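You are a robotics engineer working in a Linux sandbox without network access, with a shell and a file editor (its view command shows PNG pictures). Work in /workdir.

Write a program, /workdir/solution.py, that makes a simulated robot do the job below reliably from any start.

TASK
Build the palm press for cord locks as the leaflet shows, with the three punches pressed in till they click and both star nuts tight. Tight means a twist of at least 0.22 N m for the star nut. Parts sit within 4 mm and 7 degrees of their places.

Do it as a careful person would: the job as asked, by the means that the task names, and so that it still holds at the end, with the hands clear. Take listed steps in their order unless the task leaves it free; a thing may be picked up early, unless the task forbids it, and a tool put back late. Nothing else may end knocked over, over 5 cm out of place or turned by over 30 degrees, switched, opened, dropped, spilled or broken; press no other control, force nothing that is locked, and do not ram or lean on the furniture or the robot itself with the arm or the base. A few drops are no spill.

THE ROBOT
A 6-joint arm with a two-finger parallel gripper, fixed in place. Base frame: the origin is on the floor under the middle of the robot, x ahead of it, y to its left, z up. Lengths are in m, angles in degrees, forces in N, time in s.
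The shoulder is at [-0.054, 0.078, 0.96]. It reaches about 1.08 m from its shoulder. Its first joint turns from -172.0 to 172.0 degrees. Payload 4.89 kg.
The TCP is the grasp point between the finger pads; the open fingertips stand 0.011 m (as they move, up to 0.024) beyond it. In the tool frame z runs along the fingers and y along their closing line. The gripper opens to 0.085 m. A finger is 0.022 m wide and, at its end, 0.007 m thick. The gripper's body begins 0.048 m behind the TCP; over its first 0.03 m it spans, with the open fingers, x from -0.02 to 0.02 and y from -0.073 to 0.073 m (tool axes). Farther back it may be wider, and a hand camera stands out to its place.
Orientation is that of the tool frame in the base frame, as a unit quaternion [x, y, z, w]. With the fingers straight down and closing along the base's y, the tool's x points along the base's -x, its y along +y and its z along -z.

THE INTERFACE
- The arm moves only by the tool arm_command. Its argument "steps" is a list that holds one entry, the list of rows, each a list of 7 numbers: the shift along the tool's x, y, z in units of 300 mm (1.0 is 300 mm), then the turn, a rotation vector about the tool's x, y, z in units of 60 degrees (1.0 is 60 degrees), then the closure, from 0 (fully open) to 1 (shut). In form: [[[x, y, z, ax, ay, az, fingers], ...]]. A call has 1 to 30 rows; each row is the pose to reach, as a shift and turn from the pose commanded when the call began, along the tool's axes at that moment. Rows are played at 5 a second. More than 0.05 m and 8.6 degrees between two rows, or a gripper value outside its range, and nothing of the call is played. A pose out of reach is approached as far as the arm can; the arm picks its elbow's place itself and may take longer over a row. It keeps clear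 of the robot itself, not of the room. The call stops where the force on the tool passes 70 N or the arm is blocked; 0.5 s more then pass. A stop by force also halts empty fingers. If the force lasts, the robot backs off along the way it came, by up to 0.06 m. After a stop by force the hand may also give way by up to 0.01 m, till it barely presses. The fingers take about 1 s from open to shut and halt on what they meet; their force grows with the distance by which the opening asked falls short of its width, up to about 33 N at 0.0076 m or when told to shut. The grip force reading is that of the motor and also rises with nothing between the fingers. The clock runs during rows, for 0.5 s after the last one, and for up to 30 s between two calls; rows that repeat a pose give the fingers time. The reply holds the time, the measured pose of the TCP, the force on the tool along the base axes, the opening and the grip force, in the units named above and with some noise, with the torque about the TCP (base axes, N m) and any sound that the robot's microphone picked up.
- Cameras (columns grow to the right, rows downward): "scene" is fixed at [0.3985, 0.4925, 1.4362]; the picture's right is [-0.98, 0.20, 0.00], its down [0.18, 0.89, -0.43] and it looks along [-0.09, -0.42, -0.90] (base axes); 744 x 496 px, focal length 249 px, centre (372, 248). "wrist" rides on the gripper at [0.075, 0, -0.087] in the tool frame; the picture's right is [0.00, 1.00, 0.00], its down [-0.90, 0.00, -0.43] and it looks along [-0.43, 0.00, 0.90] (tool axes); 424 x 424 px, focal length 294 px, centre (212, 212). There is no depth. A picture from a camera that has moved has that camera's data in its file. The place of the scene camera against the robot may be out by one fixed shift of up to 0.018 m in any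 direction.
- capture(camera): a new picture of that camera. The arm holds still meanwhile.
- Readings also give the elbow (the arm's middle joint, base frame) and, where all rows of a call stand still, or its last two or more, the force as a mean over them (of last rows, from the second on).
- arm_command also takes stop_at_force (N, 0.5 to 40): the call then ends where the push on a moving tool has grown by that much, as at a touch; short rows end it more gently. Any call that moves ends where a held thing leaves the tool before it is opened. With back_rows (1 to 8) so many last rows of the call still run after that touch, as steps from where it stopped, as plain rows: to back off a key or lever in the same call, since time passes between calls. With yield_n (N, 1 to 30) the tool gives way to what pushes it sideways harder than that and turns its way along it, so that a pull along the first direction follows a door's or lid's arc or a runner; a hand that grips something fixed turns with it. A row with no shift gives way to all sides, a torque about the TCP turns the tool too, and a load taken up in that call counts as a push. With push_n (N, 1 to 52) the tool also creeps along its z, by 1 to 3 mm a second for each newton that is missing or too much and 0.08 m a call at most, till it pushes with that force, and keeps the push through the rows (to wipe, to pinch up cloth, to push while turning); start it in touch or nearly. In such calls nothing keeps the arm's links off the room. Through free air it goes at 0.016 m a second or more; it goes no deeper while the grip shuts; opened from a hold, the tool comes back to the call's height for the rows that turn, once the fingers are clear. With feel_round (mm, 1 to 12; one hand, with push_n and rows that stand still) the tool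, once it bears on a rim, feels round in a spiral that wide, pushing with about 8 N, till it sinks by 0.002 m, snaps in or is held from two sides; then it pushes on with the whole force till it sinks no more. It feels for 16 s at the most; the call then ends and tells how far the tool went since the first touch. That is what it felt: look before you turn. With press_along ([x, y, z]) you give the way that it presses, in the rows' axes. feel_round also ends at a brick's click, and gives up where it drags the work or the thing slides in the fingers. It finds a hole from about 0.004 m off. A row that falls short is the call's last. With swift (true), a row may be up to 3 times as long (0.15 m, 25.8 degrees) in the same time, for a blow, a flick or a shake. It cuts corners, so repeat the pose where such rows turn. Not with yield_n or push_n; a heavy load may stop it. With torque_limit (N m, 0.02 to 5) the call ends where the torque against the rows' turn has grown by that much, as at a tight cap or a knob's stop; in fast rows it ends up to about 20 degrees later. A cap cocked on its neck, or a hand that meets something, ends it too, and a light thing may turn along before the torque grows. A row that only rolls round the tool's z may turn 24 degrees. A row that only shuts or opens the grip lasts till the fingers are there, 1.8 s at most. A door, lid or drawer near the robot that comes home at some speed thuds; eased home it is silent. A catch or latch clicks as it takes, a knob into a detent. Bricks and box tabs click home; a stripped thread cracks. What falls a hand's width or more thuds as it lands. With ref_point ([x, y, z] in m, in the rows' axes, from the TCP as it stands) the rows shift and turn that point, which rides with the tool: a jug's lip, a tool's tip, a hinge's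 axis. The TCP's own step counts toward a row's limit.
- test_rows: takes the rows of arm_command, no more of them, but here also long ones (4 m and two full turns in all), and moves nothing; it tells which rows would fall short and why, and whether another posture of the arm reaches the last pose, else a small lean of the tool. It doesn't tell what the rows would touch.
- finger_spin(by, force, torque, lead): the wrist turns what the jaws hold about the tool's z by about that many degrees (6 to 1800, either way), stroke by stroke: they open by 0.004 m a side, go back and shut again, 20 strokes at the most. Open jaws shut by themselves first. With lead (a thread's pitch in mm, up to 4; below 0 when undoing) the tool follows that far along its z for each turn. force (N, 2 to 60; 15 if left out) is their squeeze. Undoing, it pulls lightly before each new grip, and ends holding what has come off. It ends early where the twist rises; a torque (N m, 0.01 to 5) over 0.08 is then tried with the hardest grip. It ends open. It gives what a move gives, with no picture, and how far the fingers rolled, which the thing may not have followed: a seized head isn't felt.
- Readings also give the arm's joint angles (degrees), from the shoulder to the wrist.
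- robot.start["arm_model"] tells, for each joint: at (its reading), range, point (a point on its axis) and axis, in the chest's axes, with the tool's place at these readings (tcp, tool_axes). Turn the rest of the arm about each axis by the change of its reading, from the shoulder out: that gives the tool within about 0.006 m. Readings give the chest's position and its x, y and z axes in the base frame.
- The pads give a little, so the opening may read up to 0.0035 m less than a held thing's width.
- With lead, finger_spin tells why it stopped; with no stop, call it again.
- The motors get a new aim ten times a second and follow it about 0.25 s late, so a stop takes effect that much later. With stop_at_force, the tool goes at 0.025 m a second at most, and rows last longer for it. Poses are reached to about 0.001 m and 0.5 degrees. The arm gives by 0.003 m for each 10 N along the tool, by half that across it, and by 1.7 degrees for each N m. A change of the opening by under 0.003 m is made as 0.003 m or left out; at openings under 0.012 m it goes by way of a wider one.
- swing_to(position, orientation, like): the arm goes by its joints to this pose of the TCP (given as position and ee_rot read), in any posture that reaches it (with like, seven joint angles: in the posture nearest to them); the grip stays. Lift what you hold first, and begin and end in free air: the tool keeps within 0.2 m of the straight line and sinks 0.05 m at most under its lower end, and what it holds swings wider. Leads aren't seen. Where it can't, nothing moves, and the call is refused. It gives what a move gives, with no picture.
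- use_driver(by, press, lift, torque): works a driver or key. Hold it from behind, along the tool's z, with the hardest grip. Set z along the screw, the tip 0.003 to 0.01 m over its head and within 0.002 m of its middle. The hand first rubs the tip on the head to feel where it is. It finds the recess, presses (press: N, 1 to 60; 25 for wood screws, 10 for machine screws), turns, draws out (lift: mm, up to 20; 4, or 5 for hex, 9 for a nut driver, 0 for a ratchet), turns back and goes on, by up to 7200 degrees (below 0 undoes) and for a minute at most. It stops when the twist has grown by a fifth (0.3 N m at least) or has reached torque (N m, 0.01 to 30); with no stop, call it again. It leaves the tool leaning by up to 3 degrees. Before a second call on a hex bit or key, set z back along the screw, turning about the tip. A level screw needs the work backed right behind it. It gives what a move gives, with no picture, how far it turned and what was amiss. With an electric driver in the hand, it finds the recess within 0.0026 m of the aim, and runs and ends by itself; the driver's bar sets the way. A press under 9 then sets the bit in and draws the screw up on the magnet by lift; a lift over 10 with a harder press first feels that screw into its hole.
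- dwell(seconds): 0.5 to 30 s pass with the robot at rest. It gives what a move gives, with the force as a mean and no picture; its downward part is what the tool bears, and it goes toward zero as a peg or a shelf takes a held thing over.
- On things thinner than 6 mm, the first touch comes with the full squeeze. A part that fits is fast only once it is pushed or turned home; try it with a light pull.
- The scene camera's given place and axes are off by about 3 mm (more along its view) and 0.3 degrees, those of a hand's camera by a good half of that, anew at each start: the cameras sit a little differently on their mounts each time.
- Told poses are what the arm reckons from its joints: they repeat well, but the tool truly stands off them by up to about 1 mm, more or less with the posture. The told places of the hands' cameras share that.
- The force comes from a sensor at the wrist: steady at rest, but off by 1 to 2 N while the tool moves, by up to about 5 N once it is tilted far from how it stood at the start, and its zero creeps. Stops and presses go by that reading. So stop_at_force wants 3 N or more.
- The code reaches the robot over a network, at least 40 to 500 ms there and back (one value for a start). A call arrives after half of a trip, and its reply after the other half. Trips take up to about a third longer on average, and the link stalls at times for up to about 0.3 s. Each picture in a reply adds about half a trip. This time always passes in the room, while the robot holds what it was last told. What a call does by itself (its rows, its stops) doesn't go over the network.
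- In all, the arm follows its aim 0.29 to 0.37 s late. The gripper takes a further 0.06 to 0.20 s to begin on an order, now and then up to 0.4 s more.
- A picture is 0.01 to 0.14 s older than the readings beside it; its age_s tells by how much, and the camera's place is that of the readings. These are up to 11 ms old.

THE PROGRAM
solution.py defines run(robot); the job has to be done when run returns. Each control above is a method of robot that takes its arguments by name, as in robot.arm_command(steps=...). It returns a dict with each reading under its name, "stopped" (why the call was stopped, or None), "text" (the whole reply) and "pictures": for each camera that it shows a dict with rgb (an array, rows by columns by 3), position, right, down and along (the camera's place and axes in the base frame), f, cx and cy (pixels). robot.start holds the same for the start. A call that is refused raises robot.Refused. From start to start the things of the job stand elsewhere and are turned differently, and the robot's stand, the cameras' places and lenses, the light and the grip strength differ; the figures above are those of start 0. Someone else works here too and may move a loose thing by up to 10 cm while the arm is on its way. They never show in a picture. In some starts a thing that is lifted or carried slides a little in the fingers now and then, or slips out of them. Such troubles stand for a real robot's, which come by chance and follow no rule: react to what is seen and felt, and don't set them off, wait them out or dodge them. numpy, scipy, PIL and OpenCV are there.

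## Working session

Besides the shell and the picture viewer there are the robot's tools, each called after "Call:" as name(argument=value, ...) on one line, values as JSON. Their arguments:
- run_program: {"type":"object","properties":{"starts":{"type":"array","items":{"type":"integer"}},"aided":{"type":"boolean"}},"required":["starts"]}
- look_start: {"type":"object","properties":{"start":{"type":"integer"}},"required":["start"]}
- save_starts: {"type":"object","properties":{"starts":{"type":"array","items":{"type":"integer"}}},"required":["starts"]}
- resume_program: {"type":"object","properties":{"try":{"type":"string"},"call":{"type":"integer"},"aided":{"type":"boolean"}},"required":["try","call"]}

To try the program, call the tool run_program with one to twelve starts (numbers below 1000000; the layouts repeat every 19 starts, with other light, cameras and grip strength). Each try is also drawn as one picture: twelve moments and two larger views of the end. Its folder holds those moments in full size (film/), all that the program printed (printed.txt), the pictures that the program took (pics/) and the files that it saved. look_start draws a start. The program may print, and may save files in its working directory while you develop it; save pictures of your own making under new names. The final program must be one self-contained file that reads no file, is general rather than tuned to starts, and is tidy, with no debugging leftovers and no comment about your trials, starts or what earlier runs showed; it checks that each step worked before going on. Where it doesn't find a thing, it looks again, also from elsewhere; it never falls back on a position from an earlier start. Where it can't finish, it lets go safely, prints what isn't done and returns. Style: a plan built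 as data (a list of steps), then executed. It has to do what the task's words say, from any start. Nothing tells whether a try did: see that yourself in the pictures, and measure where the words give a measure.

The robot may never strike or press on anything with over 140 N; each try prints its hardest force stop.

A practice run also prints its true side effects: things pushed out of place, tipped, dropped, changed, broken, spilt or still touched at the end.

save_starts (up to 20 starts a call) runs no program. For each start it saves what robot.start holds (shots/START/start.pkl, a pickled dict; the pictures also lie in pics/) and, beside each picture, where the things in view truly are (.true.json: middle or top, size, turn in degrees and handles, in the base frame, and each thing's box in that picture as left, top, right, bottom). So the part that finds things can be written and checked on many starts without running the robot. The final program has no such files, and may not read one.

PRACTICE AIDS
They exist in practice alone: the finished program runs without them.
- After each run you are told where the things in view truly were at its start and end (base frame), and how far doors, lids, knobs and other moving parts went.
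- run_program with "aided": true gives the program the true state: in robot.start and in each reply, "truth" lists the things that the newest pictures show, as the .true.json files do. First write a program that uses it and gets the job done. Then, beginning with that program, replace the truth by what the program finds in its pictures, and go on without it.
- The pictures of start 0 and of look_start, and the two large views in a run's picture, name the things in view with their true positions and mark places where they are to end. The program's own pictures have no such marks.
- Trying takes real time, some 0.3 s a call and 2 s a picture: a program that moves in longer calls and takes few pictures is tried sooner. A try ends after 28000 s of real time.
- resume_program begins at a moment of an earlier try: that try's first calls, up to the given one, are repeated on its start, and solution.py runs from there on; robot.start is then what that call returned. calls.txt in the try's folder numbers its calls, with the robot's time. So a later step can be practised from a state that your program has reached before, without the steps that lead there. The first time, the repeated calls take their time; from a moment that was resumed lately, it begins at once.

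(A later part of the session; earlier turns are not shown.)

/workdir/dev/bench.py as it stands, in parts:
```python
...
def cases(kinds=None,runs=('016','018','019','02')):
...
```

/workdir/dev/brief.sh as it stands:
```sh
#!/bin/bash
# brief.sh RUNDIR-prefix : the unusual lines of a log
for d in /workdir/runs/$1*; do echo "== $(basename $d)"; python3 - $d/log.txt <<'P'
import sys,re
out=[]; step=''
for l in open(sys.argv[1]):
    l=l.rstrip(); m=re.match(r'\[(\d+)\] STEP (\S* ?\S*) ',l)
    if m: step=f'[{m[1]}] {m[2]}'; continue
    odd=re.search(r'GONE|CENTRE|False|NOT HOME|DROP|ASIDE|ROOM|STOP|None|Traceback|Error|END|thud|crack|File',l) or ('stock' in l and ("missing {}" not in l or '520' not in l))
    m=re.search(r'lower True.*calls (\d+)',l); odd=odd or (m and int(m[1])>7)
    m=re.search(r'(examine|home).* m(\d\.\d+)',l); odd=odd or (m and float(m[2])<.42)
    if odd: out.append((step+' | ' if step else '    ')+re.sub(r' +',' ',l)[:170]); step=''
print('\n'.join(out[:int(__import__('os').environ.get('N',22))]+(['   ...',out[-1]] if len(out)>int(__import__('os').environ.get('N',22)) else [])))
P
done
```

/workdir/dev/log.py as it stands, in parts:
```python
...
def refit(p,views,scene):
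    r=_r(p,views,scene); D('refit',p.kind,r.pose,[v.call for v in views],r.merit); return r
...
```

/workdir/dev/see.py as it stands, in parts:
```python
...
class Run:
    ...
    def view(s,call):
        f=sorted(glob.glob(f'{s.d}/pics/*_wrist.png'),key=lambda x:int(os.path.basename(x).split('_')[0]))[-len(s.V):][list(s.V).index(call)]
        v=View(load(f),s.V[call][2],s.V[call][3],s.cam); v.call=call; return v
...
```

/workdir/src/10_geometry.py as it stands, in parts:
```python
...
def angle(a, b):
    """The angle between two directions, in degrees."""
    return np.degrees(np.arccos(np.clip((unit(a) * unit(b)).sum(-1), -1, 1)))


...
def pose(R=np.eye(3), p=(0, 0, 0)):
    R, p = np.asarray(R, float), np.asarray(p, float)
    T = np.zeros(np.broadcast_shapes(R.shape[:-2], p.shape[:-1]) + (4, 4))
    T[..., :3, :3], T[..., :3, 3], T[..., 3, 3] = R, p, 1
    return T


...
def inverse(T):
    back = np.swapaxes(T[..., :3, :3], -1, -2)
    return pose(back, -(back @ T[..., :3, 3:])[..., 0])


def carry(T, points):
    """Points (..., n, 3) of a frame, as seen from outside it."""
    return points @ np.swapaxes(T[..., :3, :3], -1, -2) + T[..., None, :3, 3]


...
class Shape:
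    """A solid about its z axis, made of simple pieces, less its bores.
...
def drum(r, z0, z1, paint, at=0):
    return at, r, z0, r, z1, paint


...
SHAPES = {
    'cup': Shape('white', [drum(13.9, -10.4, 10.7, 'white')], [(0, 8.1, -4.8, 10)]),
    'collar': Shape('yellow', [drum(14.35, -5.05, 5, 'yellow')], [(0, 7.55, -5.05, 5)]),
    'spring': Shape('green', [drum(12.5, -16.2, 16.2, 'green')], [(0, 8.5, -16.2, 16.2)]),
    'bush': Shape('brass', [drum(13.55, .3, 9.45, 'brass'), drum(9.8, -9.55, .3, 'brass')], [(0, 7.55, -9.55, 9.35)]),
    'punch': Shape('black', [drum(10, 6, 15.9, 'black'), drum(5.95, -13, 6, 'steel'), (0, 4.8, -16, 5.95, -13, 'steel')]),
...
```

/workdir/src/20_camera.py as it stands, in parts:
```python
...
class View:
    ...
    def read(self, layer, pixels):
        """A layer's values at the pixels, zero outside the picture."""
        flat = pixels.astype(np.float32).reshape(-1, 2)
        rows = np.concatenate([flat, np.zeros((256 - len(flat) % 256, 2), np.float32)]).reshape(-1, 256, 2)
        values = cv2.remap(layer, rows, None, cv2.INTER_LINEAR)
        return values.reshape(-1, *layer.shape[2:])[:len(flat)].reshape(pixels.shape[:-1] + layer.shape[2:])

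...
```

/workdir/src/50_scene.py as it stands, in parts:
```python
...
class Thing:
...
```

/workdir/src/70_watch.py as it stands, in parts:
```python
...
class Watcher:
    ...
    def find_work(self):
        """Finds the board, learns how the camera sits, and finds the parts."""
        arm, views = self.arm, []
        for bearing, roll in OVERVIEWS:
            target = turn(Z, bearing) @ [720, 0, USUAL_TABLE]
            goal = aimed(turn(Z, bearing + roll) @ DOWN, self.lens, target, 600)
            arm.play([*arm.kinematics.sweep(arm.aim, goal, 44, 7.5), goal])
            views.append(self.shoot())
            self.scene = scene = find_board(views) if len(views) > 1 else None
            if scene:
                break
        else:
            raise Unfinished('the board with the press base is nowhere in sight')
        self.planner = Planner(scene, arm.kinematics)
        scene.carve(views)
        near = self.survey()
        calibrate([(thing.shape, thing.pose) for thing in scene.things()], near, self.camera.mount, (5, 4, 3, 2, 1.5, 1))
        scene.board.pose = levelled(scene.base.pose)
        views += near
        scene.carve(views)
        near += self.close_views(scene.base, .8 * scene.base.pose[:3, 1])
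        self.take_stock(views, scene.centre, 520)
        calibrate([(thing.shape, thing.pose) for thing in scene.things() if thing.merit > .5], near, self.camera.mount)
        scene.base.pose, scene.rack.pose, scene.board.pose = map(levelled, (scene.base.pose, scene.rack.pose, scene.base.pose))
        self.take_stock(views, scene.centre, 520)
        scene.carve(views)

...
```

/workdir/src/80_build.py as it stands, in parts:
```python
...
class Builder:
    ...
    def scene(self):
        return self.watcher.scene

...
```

```bash
cd /workdir && python3 - <<'E'
def sub(p,a,b):
    s=open(p).read(); assert a in s,(p,a); open(p,'w').write(s.replace(a,b))
sub('src/70_watch.py',"near, self.camera.mount, (5, 4, 3, 2, 1.5, 1))","near, self.camera.mount, (5, 4, 3, 2, 1.5, 1) * 3)")
E
cd dev; export OMP_NUM_THREADS=1 OPENBLAS_NUM_THREADS=1; cat > b4.py <<'E'
from bench import *
C=[c for c in cases(['spring']) if '73' not in c[0]]; P=[]
for d in sorted(glob.glob('/workdir/runs/01[89]*')):
    R=Run(os.path.basename(d)); seen=set()
    for r in R.rec:
        if r[0]=='refit' and r[1]=='spring' and len(r[3])==2 and tuple(r[3]) not in seen and len(seen)<2 and 790<r[2][2,3]<803:
            seen.add(tuple(r[3])); sc=R.scene(r[3][0]); at=78*np.sign(carry(inverse(sc.base.pose),r[2][None,:3,3])[0,0]); h=sc.base.pose@pose(p=[at,0,47.2])
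            sc.parts=[p for p in sc.parts if p.kind!='spring' or np.linalg.norm(p.middle-h[:3,3])>12]; P.append((d[-8:],'spring',h,[R.view(c) for c in r[3]],sc,('spring',h[:3,3],0)))
old=Shape._creases
for mode in ('bore','plain'):
    sh=SHAPES['spring']=Shape('green',[drum(12.5,-16.2,16.2,'green')],[(0,8.5,-16.2,16.2)])
    if mode=='plain':
        k=np.hypot(*sh.creases.T[:2])>10; sh.creases,sh.crease_steps=sh.creases[k],sh.crease_steps[k]
    for S in (C,P):
        res=[]
        for name,k,T,views,sc,t in S:
            p=refit(Thing(k,T),views,sc); res.append((*(p.middle-t[1]),angle(p.axis,Z)-min(t[2],180-t[2]),p.merit))
        q=np.array(res); print(mode,len(q),'xy',np.hypot(*q.T[:2]).mean().round(2),np.hypot(*q.T[:2]).max().round(1),'z',q[:,2].mean().round(2),q[:,2].std().round(2),'tilt',abs(q[:,3]).mean().round(1),abs(q[:,3]).max().round(1),'merit',q[:,4].mean().round(2),q[:,4].min().round(2))
E
python3 b4.py; cd ..; for s in 58 59 61 63 64 67; do N=30 dev/brief.sh 019_start$s | grep -v "spring\|END" | cut -c1-190; done
```

```text
bore 38 xy 0.96 2.8 z -0.7 0.88 tilt 1.3 3.6 merit 0.54 0.41
bore 32 xy 1.43 2.9 z -0.44 0.79 tilt 1.9 4.2 merit 0.56 0.39
plain 38 xy 1.04 3.1 z -0.56 0.99 tilt 1.5 4.4 merit 0.6 0.45
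plain 32 xy 1.41 3.0 z -0.19 0.87 tilt 1.9 5.7 merit 0.59 0.43
== 019_start58
[64] cup 40 | [68] examine cup [1007.8 249.4 732.2] t92 m0.00 moved 22.5 GONE [66, 68]
    [74] stock 170 17 missing {} ['punch [908.1 339.4 759. ] t88 m0.37']
    [179] pick False w33.6
    [186] stock 170 17 missing {} ['punch [908.1 339.4 759. ] t88 m0.37']
[275] punch 0 | [279] examine punch [963.6 338.4 748.1] t69 m0.39 moved 2.7 [277, 279]
    [284] SET ASIDE
    [359] SET ASIDE
[524] rod 0 | [529] examine rod [763.4 32.3 795.8] t35 m0.00 moved 16.3 GONE [526, 529]
    [535] stock 170 17 missing {} []
== 019_start59
[207] bush 78 | [216] SET ASIDE
    [230] SET ASIDE
== 019_start61
[24] cup 0 | [44] lower True rise 2 calls 9 lean 0 end [-0.9 -0.6 1.8] F [-0.3 -0.3 -0.2] hits [8.1, 7.9, 8.7, 8.6, 1.8]
[69] cup 40 | [90] lower True rise 2 calls 9 lean 15 end [-0.4 -0.6 1.7] F [-0.6 -0.7 0. ] hits [7.1, 6.7, 6.7, 8.0, 1.7]
[206] bush -78 | [225] NOT HOME bush [631. 173. 835.6] t2 m0.60 off [0.9 0.1 9.8]
    [225] CENTRE RAM
[240] bush 78 | [268] lower True rise 11 calls 15 lean 0 end [-0.5 -0.6 9.7] F [ 0.4 0.1 -0.4] hits [39.6, 41.1, 42.1, 42.7, 42.4, 42.4, 39.3, 9.7]
[274] punch 0 | [294] lower True rise 12 calls 9 lean 45 end [ 0.3 -0.8 10.8] F [ 1.2 0.4 -1.6] hits [22.5, 21.1, 22.4, 21.2, 10.8]
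[341] punch 40 | [422] lower False rise 12 calls 67 lean 41 end [-1.2 2.4 38.1] F [-0.3 -0.8 -1.6] hits [24.8, 24.7, 24.9, 24.7, 24.6, 24.6, 24.4, 24.6, 24.3, 24.5]
    [424] SET ASIDE
[473] nut -78 | [499] lower True rise 7 calls 14 lean 0 end [-0.6 -1.1 7.7] F [ 0. -3. 0.] hits [11.5, 10.6, 11.6, 12.1, 9.8, 12.2, 7.7]
== 019_start63
[106] collar 78 | [134] lower True rise 64 calls 15 lean 0 end [ 0.5 -0.4 63.3] F [-0.3 0.4 0.2] hits [99.2, 94.8, 96.2, 97.6, 95.8, 97.1, 97.5, 63.3]
[248] punch 0 | [303] lower True rise 12 calls 27 lean 45 end [-1.8 -0.1 11. ] F [ 0.6 -2.8 -0.6] hits [20.6, 20.6, 20.6, 20.6, 20.6, 20.7, 20.5, 20.5, 20.6, 20.5]
[314] punch -40 | [376] lower True rise 12 calls 49 lean 45 end [-1.5 -0.3 11. ] F [ 0.9 -1. 0.9] hits [21.5, 21.5, 21.7, 21.3, 20.7, 21.4, 21.4, 21.6, 20.0, 21.7]
[387] punch 40 | [397] SET ASIDE
    [423] lower True rise 12 calls 9 lean 38 end [-0.2 -0.5 10.6] F [-1. -2.5 -2.3] hits [22.7, 20.8, 22.8, 22.0, 10.6]
[453] nut -78 | [463] ['heard: thud']
    [463] STOP stopped in row 6: the held thing left the tool; the commanded pose is now the measured one [662.3 -10.8 934.1] [ 0.3 0. -0.5]
    [472] stock 170 17 missing {} []
    [472] DROPPED
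== 019_start64
[206] bush 78 | [216] grasp False 0.0 [(array([0.1, 0.1, 3.6]), array([-0.8, -1.4, -1.6]), '')]
    [216] pick False w30.1
    [223] stock 170 17 missing {} []
    [294] lower True rise 15 calls 42 lean 45 end [ 2. 1.9 24.7] F [-1.3 -2.6 -1.6] hits [50.6, 52.4, 50.6, 50.6, 50.7, 50.8, 50.5, 50.9, 48.5, 51.3]
== 019_start67
[111] collar -78 | [138] lower True rise 64 calls 15 lean 0 end [ 0.1 -0.1 62.6] F [ 1.8 -1.3 -0.3] hits [99.4, 95.2, 97.5, 100.3, 99.7, 101.2, 96.9, 62.6]
[227] bush -78 | [248] lower True rise 11 calls 9 lean 0 end [ 0. -0.7 10.3] F [-0.7 -1.2 0.2] hits [31.8, 32.1, 33.7, 35.2, 10.3]
[254] bush 78 | [299] lower True rise 15 calls 32 lean 45 end [-0. 0.3 29.8] F [ 6.2 -1.6 -1.9] hits [48.9, 41.5, 43.5, 45.4, 42.8, 41.9, 43.7, 45.4, 43.9, 45.1]
[424] nut -78 | [447] lower True rise 7 calls 10 lean 0 end [ 0.4 -1. 8.2] F [ 0.4 -4.1 1. ] hits [11.6, 11.8, 12.8, 11.5, 8.2]
```

```bash
cd /workdir && f(){ awk -v a=$2 -v b=$3 '{n=substr($1,2)+0} n>=a&&n<=b' runs/$1/log.txt | grep -v locate | tr -s ' ' | cut -c1-175; echo; }; f 019_start58 275 300; f 019_start58 350 362; f 019_start59 207 245; f 019_start61 341 426; f 019_start63 248 400;  f 019_start64 206 300; f 019_start58 172 180; grep -h "grasp False" runs/019*/log.txt | tr -s ' '
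```

```text
[275] home bush [781.6 377.3 825.6] t2 m0.55 off [ 0.5 -0.3 0.1] 
[275] STEP punch 0 cpu 80s wall 1086s pics 85
[279] examine punch [963.6 338.4 748.1] t69 m0.39 moved 2.7 [277, 279]
[279] plan park c12 lean 21 w20+10 1s
[281] confirm [-0.2 -0.1 0. ] s0.52 p0.63 ERR[ 2.4 -0.7 -0.9] t70/78 
[284] pick True w20.8
[284] SET ASIDE
[292] examine punch [745. 61.1 758.4] t82 m0.54 moved 6.4 [290, 292]
[292] plan park c16 lean 39 w20+10 4s
[295] confirm [ 0.2 0.2 -0. ] s0.62 p0.55 ERR[ 0.2 -0.7 0.4] t78/78 
[298] pick True w20.8

[353] examine punch [764.5 56.2 759. ] t75 m0.57 moved 4.9 [351, 353]
[353] plan park c16 lean 31 w20+10 3s
[356] confirm [ 0.1 0.1 -0.3] s0.61 p0.53 ERR[ 0.5 -0.7 0.7] t78/78 
[359] pick True w20.8
[359] SET ASIDE

[207] home bush [630.1 221.9 825.3] t1 m0.49 off [ 0.3 -0.2 -0.2] 
[207] STEP bush 78 cpu 78s wall 808s pics 67
[211] examine bush [446. 43.4 749.6] t179 m0.68 moved 0.5 [209, 211]
[211] plan park c20 lean 44 w19.4+10 2s
[213] confirm [-0. -0. 0.] s0.70 p0.72 ERR[-0. 0.4 -0.4] t180/180 
[216] pick True w19.6
[216] SET ASIDE
[224] examine bush [603.8 80.8 758.4] t179 m0.67 moved 14.4 [222, 224]
[224] plan park c20 lean 45 w19.4+10 3s
[227] confirm [-0. 0. 0.1] s0.68 p0.85 ERR[-0.2 -0.2 -0.5] t180/180 
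[230] pick True w19.6
[230] SET ASIDE
[238] examine bush [614.8 38.5 758.3] t179 m0.73 moved 13.7 [236, 238]
[238] plan park c20 lean 46 w19.4+10 3s
[240] confirm [0. 0. 0.] s0.65 p0.86 ERR[-0.2 -0.5 -0.6] t180/180 
[243] pick True w19.2
[245] in hand [0.3 0.1 0. ] [-0. -0. 0.1] ['s0.71 p0.86'] w19.2 ERR[-1. -1.3 1.2] t90/90

[341] STEP punch 40 cpu 98s wall 1522s pics 93
[345] examine punch [740.5 145.4 759. ] t82 m0.56 moved 0.7 [343, 345]
[345] plan seat c12 lean 24 w20+10 2s
[347] confirm [ 0.2 0. -0.1] s0.68 p0.60 ERR[-0.3 0.4 0.9] t78/78 
[350] pick True w20.9
[352] in hand [ 9.1 -0.8 -10.4] [ 0. -18.7 -0.2] ['s0.29 p0.73', 's0.37 p0.53'] w20.9 ERR[-1.3 14.8 -2.3] t19/2
[355] in hand [-0.1 0. -0. ] [-0.1 -0. 0.2] ['s0.42 p0.55'] w20.9 ERR[ 4.5 -12.8 2.1] t0/18
[422] lower False rise 12 calls 67 lean 41 end [-1.2 2.4 38.1] F [-0.3 -0.8 -1.6] hits [24.8, 24.7, 24.9, 24.7, 24.6, 24.6, 24.4, 24.6, 24.3, 24.5]
[424] in hand [-8.8 -0.7 6.4] [ 0. 15.4 -0.1] ['s0.33 p0.55', 's0.56 p0.60'] w20.9 ERR[ 3.2 -0.6 2.3] t15/24
[424] SET ASIDE

[248] home bush [680.2 378.1 825.3] t1 m0.60 off [ 0.5 0.3 -0.4] 
[248] STEP punch 0 cpu 76s wall 939s pics 73
[252] examine punch [839.3 397.7 749.4] t81 m0.60 moved 2.3 [250, 252]
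[252] plan park c16 lean 9 w20+10 5s
[255] confirm [-0.1 0. 0.2] s0.59 p0.66 ERR[ 0.2 -1.3 0.6] t78/78 
[258] pick True w20.0
[261] in hand [0.6 0.4 0. ] [0. 0. 0.1] ['s0.60 p0.59'] w19.6 ERR[1. 0.1 0.7] t78/78
[269] examine punch [580.6 499. 759.1] t81 m0.57 moved 2.1 [267, 269]
[269] plan seat c3 lean 36 w20+10 1s
[271] confirm [-0.2 -0.1 -0.1] s0.78 p0.55 ERR[ 0.4 -0.1 1. ] t78/78 
[274] pick True w20.8
[276] in hand [0.3 0.4 0. ] [-0. 0. 0.1] ['s0.55 p0.45'] w20.8 ERR[-1.5 1.2 -1. ] t0/1
[303] lower True rise 12 calls 27 lean 45 end [-1.8 -0.1 11. ] F [ 0.6 -2.8 -0.6] hits [20.6, 20.6, 20.6, 20.6, 20.6, 20.7, 20.5, 20.5, 20.6, 20.5]
[309] home punch [679.5 300.5 820.6] t4 m0.61 off [-0.7 -0. 0.7] 
[309] STEP 0 cpu 85s wall 1208s pics 83
[313] ['heard: snap']
[314] STEP punch -40 cpu 85s wall 1254s pics 83
[318] examine punch [804.3 -13.3 758.7] t80 m0.64 moved 3.3 [316, 318]
[318] plan seat c3 lean 35 w20+10 0s
[321] confirm [-0.1 -0. -0.2] s0.66 p0.84 ERR[ 0.2 -0.3 0.5] t78/77 
[324] pick True w20.8
[327] in hand [0.7 0.1 0. ] [0. 0. 0.] ['s0.70 p0.81'] w20.8 ERR[-0.2 0.3 -0.3] t0/3
[376] lower True rise 12 calls 49 lean 45 end [-1.5 -0.3 11. ] F [ 0.9 -1. 0.9] hits [21.5, 21.5, 21.7, 21.3, 20.7, 21.4, 21.4, 21.6, 20.0, 21.7]
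[382] home punch [679.2 260.3 820.7] t4 m0.62 off [-0.9 -0.3 0.7] 
[382] STEP -40 cpu 88s wall 1662s pics 89
[386] ['heard: snap']
[387] STEP punch 40 cpu 88s wall 1711s pics 89
[391] examine punch [833.9 13.5 749.6] t76 m0.56 moved 1.7 [389, 391]
[391] plan park c12 lean 15 w20+10 1s
[394] confirm [-0. 0.1 -0.1] s0.50 p0.64 ERR[-1.1 -0.4 0.5] t78/78 
[397] pick True w20.8
[397] SET ASIDE

[206] home bush [730.8 122.6 826.5] t3 m0.58 off [0.9 0.3 0.4] 
[206] STEP bush 78 cpu 74s wall 769s pics 67
[210] examine bush [ 678. -187.9 750.5] t178 m0.68 moved 2.4 [208, 210]
[210] plan park c24 lean 30 w19.4+10 2s
[212] confirm [0. 0. 0.1] s0.68 p0.53 ERR[0.1 0.1 0.7] t180/180 
[216] grasp False 0.0 [(array([0.1, 0.1, 3.6]), array([-0.8, -1.4, -1.6]), '')]
[216] pick False w30.1
[223] stock 170 17 missing {} []
[227] examine bush [ 685.6 -189.8 750.4] t178 m0.70 moved 0.7 [225, 227]
[227] plan park c24 lean 31 w19.4+10 2s
[230] confirm [0. 0.1 0.2] s0.61 p0.69 ERR[0.6 0.3 0.6] t180/180 
[233] pick True w19.2
[236] in hand [0.6 0.4 0. ] [-0. 0. 0.] ['s0.67 p0.67'] w19.2 ERR[0.4 0.7 0.7] t90/90
[243] examine bush [631.9 400.1 763.5] t91 m0.67 moved 2.0 [241, 243]
[243] plan seat c3 lean 46 w27+10 0s
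[245] confirm [ 0. -0.1 -0. ] s0.58 p0.92 ERR[-0.1 0. 1.5] t90/90 
[248] pick True w26.9
[250] in hand [-3.5 0.4 3. ] [-0. 0.3 0. ] ['s0.46 p0.70', 's0.54 p0.70'] w26.9 ERR[3.4 0.9 0.4] t0/0
[252] in hand [0. 0.1 0. ] [-0.1 0. 0.2] ['s0.61 p0.72'] w26.9 ERR[2.6 3. 0.6] t0/0
[294] lower True rise 15 calls 42 lean 45 end [ 2. 1.9 24.7] F [-1.3 -2.6 -1.6] hits [50.6, 52.4, 50.6, 50.6, 50.7, 50.8, 50.5, 50.9, 48.5, 51.3]

[175] examine spring [872.9 629.3 766.5] t2 m0.56 moved 2.2 [172, 175]
[175] plan seat c1 lean 30 w25+10 0s
[177] confirm [ 0.1 -0.1 0.3] s0.53 p0.89 ERR[ 1. 0.2 -0.2] t0/0 
[179] grasp False None [(array([0.9, 0. , 5.8]), array([ 1. , -0.6, 1.2]), '')]
[179] pick False w33.6

[179] grasp False None [(array([0.9, 0. , 5.8]), array([ 1. , -0.6, 1.2]), '')]
[216] grasp False 0.0 [(array([0.1, 0.1, 3.6]), array([-0.8, -1.4, -1.6]), '')]
```

```bash
cd /workdir && ls && cat build.sh && wc -l src/* && cat src/00_head.py src/10_geometry.py
```

```text
__pycache__
build.sh
dev
pics
runs
shots
solution.py
src
start0
view
#!/bin/bash
# usage: build.sh [extra dev files...]  -> solution.py
cd /workdir; cat src/*.py "$@" > solution.py; python3 -m py_compile solution.py && wc -l solution.py
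   34 src/00_head.py
  246 src/10_geometry.py
  115 src/20_camera.py
  166 src/30_fit.py
  123 src/40_arm.py
  150 src/50_scene.py
  134 src/55_find.py
  331 src/60_plan.py
  179 src/70_watch.py
  346 src/80_build.py
 1824 total
"""Builds the palm press for cord locks in the order of its leaflet.

Lengths are in millimetres and poses are 4 x 4 matrices in the robot's base frame.
"""
import functools
import itertools
import re
from dataclasses import dataclass, field

import cv2
import numpy as np
from scipy import ndimage, sparse
from scipy.spatial.transform import Rotation

# The shades of each paint, as (share, means, spreads) of log(red / green), log(blue / green) and log brightness,
# each less that of the board's wood in the same light.
SHADES = {
    'wood': [(.55, .01, -.03, -.01, .025, .045, .13), (.4, -.03, .06, .03, .035, .05, .1),
             (.05, .02, -.03, -.5, .04, .06, .3)],
    'table': [(.95, -.35, .19, -.51, .03, .035, .1), (.05, -.34, .2, -.9, .04, .04, .22)],
    'grey': [(.84, -.24, .32, .07, .03, .035, .16), (.16, -.15, .23, -.83, .05, .06, .24)],
    'white': [(.67, -.16, .22, .39, .035, .045, .18), (.33, -.12, .17, -.28, .05, .05, .28)],
    'yellow': [(.48, -.01, -.71, .17, .035, .14, .13), (.32, -.11, -.35, .22, .05, .18, .1),
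               (.2, .07, -1.04, -.4, .045, .22, .27)],
    'green': [(.58, -.88, -.24, -.61, .14, .07, .28), (.42, -.76, -.15, -.14, .1, .06, .18)],
    'brass': [(.48, .04, -.44, -.1, .035, .07, .23), (.33, -.12, -.1, .27, .045, .18, .13),
              (.19, .2, -.73, -.85, .07, .2, .21)],
    'black': [(.6, -.2, .31, -.7, .035, .05, .36), (.2, -.2, .31, -.15, .035, .05, .25),
              (.1, .02, 0, -1.46, .07, .11, .3), (.1, -.34, .25, -1.78, .1, .07, .3)],
    'steel': [(.68, -.18, .28, -.04, .04, .05, .4), (.32, .01, .07, -.41, .1, .12, .2)],
    'red': [(.64, .53, .21, .03, .15, .04, .14), (.36, .9, .13, -.43, .16, .08, .28)],
    'blue': [(.57, -.57, .66, -.24, .09, .06, .37), (.43, -.42, .55, .03, .06, .06, .13)],
}
PAINTS = tuple(SHADES)


# ---------------------------------------------------------------- geometry

X, Y, Z = np.eye(3)


def unit(v):
    return v / np.maximum(np.linalg.norm(v, axis=-1, keepdims=True), 1e-9)


def angle(a, b):
    """The angle between two directions, in degrees."""
    return np.degrees(np.arccos(np.clip((unit(a) * unit(b)).sum(-1), -1, 1)))


def spun(rotvec):
    rotvec = np.asarray(rotvec, float)
    return Rotation.from_rotvec(rotvec.reshape(-1, 3)).as_matrix().reshape(rotvec.shape + (3,))


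def turn(axis, degrees):
    return spun(np.radians(degrees)[..., None] * unit(np.asarray(axis, float)))


def pose(R=np.eye(3), p=(0, 0, 0)):
    R, p = np.asarray(R, float), np.asarray(p, float)
    T = np.zeros(np.broadcast_shapes(R.shape[:-2], p.shape[:-1]) + (4, 4))
    T[..., :3, :3], T[..., :3, 3], T[..., 3, 3] = R, p, 1
    return T


def shifted(T, by):
    return pose(T[..., :3, :3], T[..., :3, 3] + by)


def inverse(T):
    back = np.swapaxes(T[..., :3, :3], -1, -2)
    return pose(back, -(back @ T[..., :3, 3:])[..., 0])


def carry(T, points):
    """Points (..., n, 3) of a frame, as seen from outside it."""
    return points @ np.swapaxes(T[..., :3, :3], -1, -2) + T[..., None, :3, 3]


def swing(a, b):
    """The least rotation that takes direction a to direction b."""
    axis = np.cross(a, b)
    return turn(axis if np.linalg.norm(axis) > 1e-6 else np.cross(a, X + Y / 3), angle(a, b))


def between(A, B, share):
    """Poses on the straight way from A to B."""
    share = np.asarray(share, float)[..., None]
    rotvec = Rotation.from_matrix(A[:3, :3].T @ B[:3, :3]).as_rotvec()
    return pose(A[:3, :3] @ spun(rotvec * share), A[:3, 3] + (B[:3, 3] - A[:3, 3]) * share)


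def outside(*gaps):
    """Joins the signed gaps along square axes into one signed distance."""
    beyond = np.sqrt(sum(np.maximum(g, 0) ** 2 for g in gaps))
    return beyond + np.minimum(functools.reduce(np.maximum, gaps), 0)


def spread(low, high, step, least=1):
    """Evenly spread values, each in the middle of its share of the range."""
    n = max(least, int(round((high - low) / step)))
    return low + (high - low) * (np.arange(n) + .5) / n


def grid(centre, span, step):
    """A level square of points."""
    line = np.arange(-span, span + 1, step)
    return (np.stack(np.meshgrid(line, line, [0], indexing='ij'), -1)[:, :, 0] + centre).astype(np.float32)


class Shape:
    """A solid about its z axis, made of simple pieces, less its bores.

    cones: (x, r0, z0, r1, z1, paint); bores: (x, r, z0, z1); slab: (half x, half y, z0, z1);
    star: (mean r, lobe, z0, z1); dome: (r, z0, height). The mark is the middle of what has the main paint.
    """

    def __init__(self, paint, cones=(), bores=(), slab=None, star=None, dome=None):
        self.paint, self.cones, self.bores, self.slab, self.star, self.dome = paint, cones, bores, slab, star, dome
        skin, normals, paints = (np.concatenate(column) for column in zip(*self._faces(paint)))
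        self.bottom, self.top = skin[:, 2].min(), skin[:, 2].max()
        self.corners = np.array(list(itertools.product(*zip(skin.min(0), skin.max(0)))))
        self.reach = np.linalg.norm(skin, axis=1).max()
        bare = (self.distance(skin + .4 * normals) > 0) & (self.distance(skin - .4 * normals) < 0)
        self.skin, self.normals, self.paints = skin[bare], normals[bare], paints[bare]
        self.radius = np.hypot(*skin.T[:2]).max()
        self.mark = self.skin[self.paints == PAINTS.index(paint)].mean(0) * Z
        self.creases, self.crease_steps = (np.concatenate(column) for column in zip(*self._creases()))
        self.sight = np.r_[0, np.geomspace(.8, min(2 * self.reach, 60), 8)].astype(np.float32)

    def _star(self, bearing):
        return self.star[0] + self.star[1] * np.cos(6 * bearing)

    def distance(self, P, solid=False):
        x, y, z = P[..., 0], P[..., 1], P[..., 2]
        radii = {at: np.sqrt((x - at) ** 2 + y * y) for at in {0} | {c[0] for c in (*self.cones, *self.bores)}}
        pieces = [outside(radii[at] - (r0 if r0 == r1 else r0 + (r1 - r0) * np.clip((z - z0) / (z1 - z0), 0, 1)),
                          np.maximum(z0 - z, z - z1)) for at, r0, z0, r1, z1, _ in self.cones]
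        if self.slab:
            a, b, z0, z1 = self.slab
            pieces.append(outside(abs(x) - a, abs(y) - b, np.maximum(z0 - z, z - z1)))
        if self.star:
            rim = self.star[0] + self.star[1] if solid else self._star(np.arctan2(y, x))
            pieces.append(outside(radii[0] - rim, np.maximum(self.star[2] - z, z - self.star[3])))
        if self.dome:
            r, z0, height = self.dome
            pieces.append(np.maximum((np.hypot(radii[0] / r, (z - z0) / height) - 1) * height, z0 - z))
        d = functools.reduce(np.minimum, pieces)
        for at, r, z0, z1 in () if solid else self.bores:
            floor = z - z0 if z0 > self.bottom + .1 else r
            d = np.maximum(d, np.minimum(r - radii[at], floor))
        return d

    def _faces(self, paint):
        """Points, normals and paints that cover the surface evenly."""
        step = 5. if self.slab else 2.6
        faces = []

        def ring(at, r, z, outward, upward, colour):
            a = spread(0, 2 * np.pi, step / np.mean(r(np.arange(9.)) if callable(r) else r), 3)
            spoke = np.c_[np.cos(a), np.sin(a), 0 * a]
            points = spoke * (r(a)[:, None] if callable(r) else r) + [at, 0, z]
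            faces.append((points, unit(spoke * outward + Z * upward), np.full(len(a), PAINTS.index(colour))))

        for at, r0, z0, r1, z1, colour in self.cones:
            for z in spread(z0, z1, step):
                ring(at, r0 + (r1 - r0) * (z - z0) / (z1 - z0), z, 1, 0, colour)
            for r, z, side in ((r0, z0, -1), (r1, z1, 1)):
                for inner in spread(0, r, step):
                    ring(at, inner, z, 0, side, colour)
        if self.star:
            for z in spread(*self.star[2:], step):
                ring(0, self._star, z, 1, 0, paint)
            for z, side in zip(self.star[2:], (-1, 1)):
                for inner in spread(0, self.star[0] - 1, step):
                    ring(0, inner, z, 0, side, paint)
        if self.dome:
            r, z0, height = self.dome
            for a in np.arccos(spread(0, 1, step / r) ** .7):
                ring(0, r * np.cos(a), z0 + height * np.sin(a), np.cos(a) / r, np.sin(a) / height, paint)
        if self.slab:
            a, b, z0, z1 = self.slab
            spans = [(-a, a), (-b, b), (z0, z1)]
            for axis, side in itertools.product(range(3), range(2)):
                lines = [[span[side]] if k == axis else spread(*span, step) for k, span in enumerate(spans)]
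                points = np.array(list(itertools.product(*lines)))
                normals = np.tile(np.eye(3)[axis] * (2 * side - 1), (len(points), 1))
                faces.append((points, normals, np.full(len(points), PAINTS.index(paint))))
        return faces

    def _creases(self):
        """Points on the sharp edges, each with the step along its edge that it stands for."""
        ends = [(at, r, z) for at, r0, z0, r1, z1, _ in self.cones for r, z in ((r0, z0), (r1, z1))]
        ends += [(0, *self.dome[:2])] if self.dome else []
        rims = [end for end in ends if ends.count(end) == 1]
        rims += [(at, r, z) for at, r, z0, z1 in self.bores for z in (z0, z1)]
        loops = []
        for at, r, z in rims:
            a = spread(0, 2 * np.pi, 2.6 / r, 12)
            loops.append(np.c_[at + r * np.cos(a), r * np.sin(a), 0 * a + z])
        for z in self.star[2:] if self.star else ():
            a = spread(0, 2 * np.pi, np.pi / 30)
            loops.append(np.c_[self._star(a) * np.cos(a), self._star(a) * np.sin(a), 0 * a + z])
        edges = [(p, (np.roll(p, -1, 0) - np.roll(p, 1, 0)) / 2) for p in loops]
        if self.slab:
            a, b, z0, z1 = self.slab
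            for z, side in itertools.product((z0, z1), (-1, 1)):
                for along, half, middle in ((X, a, [0, side * b, z]), (Y, b, [side * a, 0, z])):
                    t = spread(-half, half, 5)
                    edges.append((middle + t[:, None] * along, np.tile(along * (t[1] - t[0]), (len(t), 1))))
        return edges

    def outline(self, eyes):
        """The edges that show from each of the eyes (h, 3): points, steps along them, which are in sight."""
        count = len(eyes)
        points = [np.broadcast_to(self.creases, (count,) + self.creases.shape)]
        steps = [np.broadcast_to(self.crease_steps, points[0].shape)]
        real = [np.ones(points[0].shape[:2], bool)]
        for at, r0, z0, r1, z1, _ in self.cones:
            e = eyes - X * at
            graze = (r0 + (r1 - r0) * (e[:, 2] - z0) / (z1 - z0)) / np.hypot(e[:, 0], e[:, 1] + 1e-9)
            share = spread(0, 1, (4.5 if self.slab else 2.6) / (z1 - z0), 2)[:, None]
            for side in (1, -1):
                a = np.arctan2(e[:, 1], e[:, 0]) + side * np.arccos(np.clip(graze, -1, 1))
                spoke = np.c_[np.cos(a), np.sin(a), 0 * a][:, None]
                run = spoke * (r1 - r0) + Z * (z1 - z0)
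                points.append(spoke * r0 + [at, 0, z0] + run * share)
                steps.append(np.broadcast_to(run / len(share), points[-1].shape))
                real.append(np.repeat(abs(graze[:, None]) < .9, len(share), 1))
        if self.dome:
            r, z0, height = self.dome
            scale = np.array([r, r, height])
            e = unit((eyes - Z * z0) / scale)[:, None]
            a = spread(-np.pi / 2, np.pi / 2, np.pi / 20)[:, None]
            level = unit(np.cross(Z, e + 1e-6))
            crest = np.cross(e, level)
            points.append((crest * np.cos(a) + level * np.sin(a)) * scale + Z * z0)
            steps.append((level * np.cos(a) - crest * np.sin(a)) * scale * np.pi / 20)
            real.append(np.ones((count, len(a)), bool))
        points = np.concatenate(points, 1)
        return points, np.concatenate(steps, 1), np.concatenate(real, 1) & self.in_sight(points, eyes)

    def in_sight(self, points, eyes):
        toward = unit(eyes[:, None] - points).astype(np.float32)
        probes = points.astype(np.float32)[:, :, None] + toward[:, :, None] * self.sight[:, None]
        return self.distance(probes).min(-1) > -.25


def drum(r, z0, z1, paint, at=0):
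    return at, r, z0, r, z1, paint


def holes(z0, z1, *places):
    """Bores at each (x, r) and at its mirror image."""
    return [(at, r, z0, z1) for x, r in places for at in sorted({-x, x})]


POST, NEST = 78, 40
PLATE_TOP, POCKET_FLOOR, SHOULDER, STUD_TOP = 18.3, 10.3, 118.5, 142
BOARD_THICKNESS = 8.8

# Each part has its origin in its middle and its z pointing up as it is built in. The origin of the base,
# the board and the rack lies on the board's top, and x runs along the row of posts.
SHAPES = {
    'cup': Shape('white', [drum(13.9, -10.4, 10.7, 'white')], [(0, 8.1, -4.8, 10)]),
    'collar': Shape('yellow', [drum(14.35, -5.05, 5, 'yellow')], [(0, 7.55, -5.05, 5)]),
    'spring': Shape('green', [drum(12.5, -16.2, 16.2, 'green')], [(0, 8.5, -16.2, 16.2)]),
    'bush': Shape('brass', [drum(13.55, .3, 9.45, 'brass'), drum(9.8, -9.55, .3, 'brass')], [(0, 7.55, -9.55, 9.35)]),
    'punch': Shape('black', [drum(10, 6, 15.9, 'black'), drum(5.95, -13, 6, 'steel'), (0, 4.8, -16, 5.95, -13, 'steel')]),
    'nut': Shape('black', [drum(10, -8, -3, 'black')], [(0, 4.1, -8, 7.85)], star=(16.5, 1.8, -3, 7.85)),
    'rod': Shape('red', [drum(18.85, 22.8, 34, 'red'), drum(5.85, -43.5, 22.8, 'steel')], dome=(18.85, 34, 9.2)),
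    'ram': Shape('red', (), holes(-5.9, 5.8, (0, 6.25), (NEST, 6.25), (POST, 10.25)), slab=(98, 19, -5.9, 5.8)),
    'bridge': Shape('blue', (), holes(-5.8, 5.8, (0, 6.5), (POST, 4.45)), slab=(98, 14.95, -5.8, 5.8)),
    'base': Shape('grey', [drum(r, z0, z1, 'steel', at) for at in (-POST, POST)
                           for r, z0, z1 in ((6.9, PLATE_TOP, SHOULDER), (3.9, SHOULDER, STUD_TOP))],
                  holes(POCKET_FLOOR, PLATE_TOP, (0, 14.4), (NEST, 14.4)), slab=(100, 45, 3.4, PLATE_TOP)),
    'rack': Shape('wood', (), holes(0, 16, (25, 6.5), (75, 6.5)), slab=(100, 20, 0, 16)),
    'board': Shape('wood', slab=(350, 135, -BOARD_THICKNESS, 0)),
}
```

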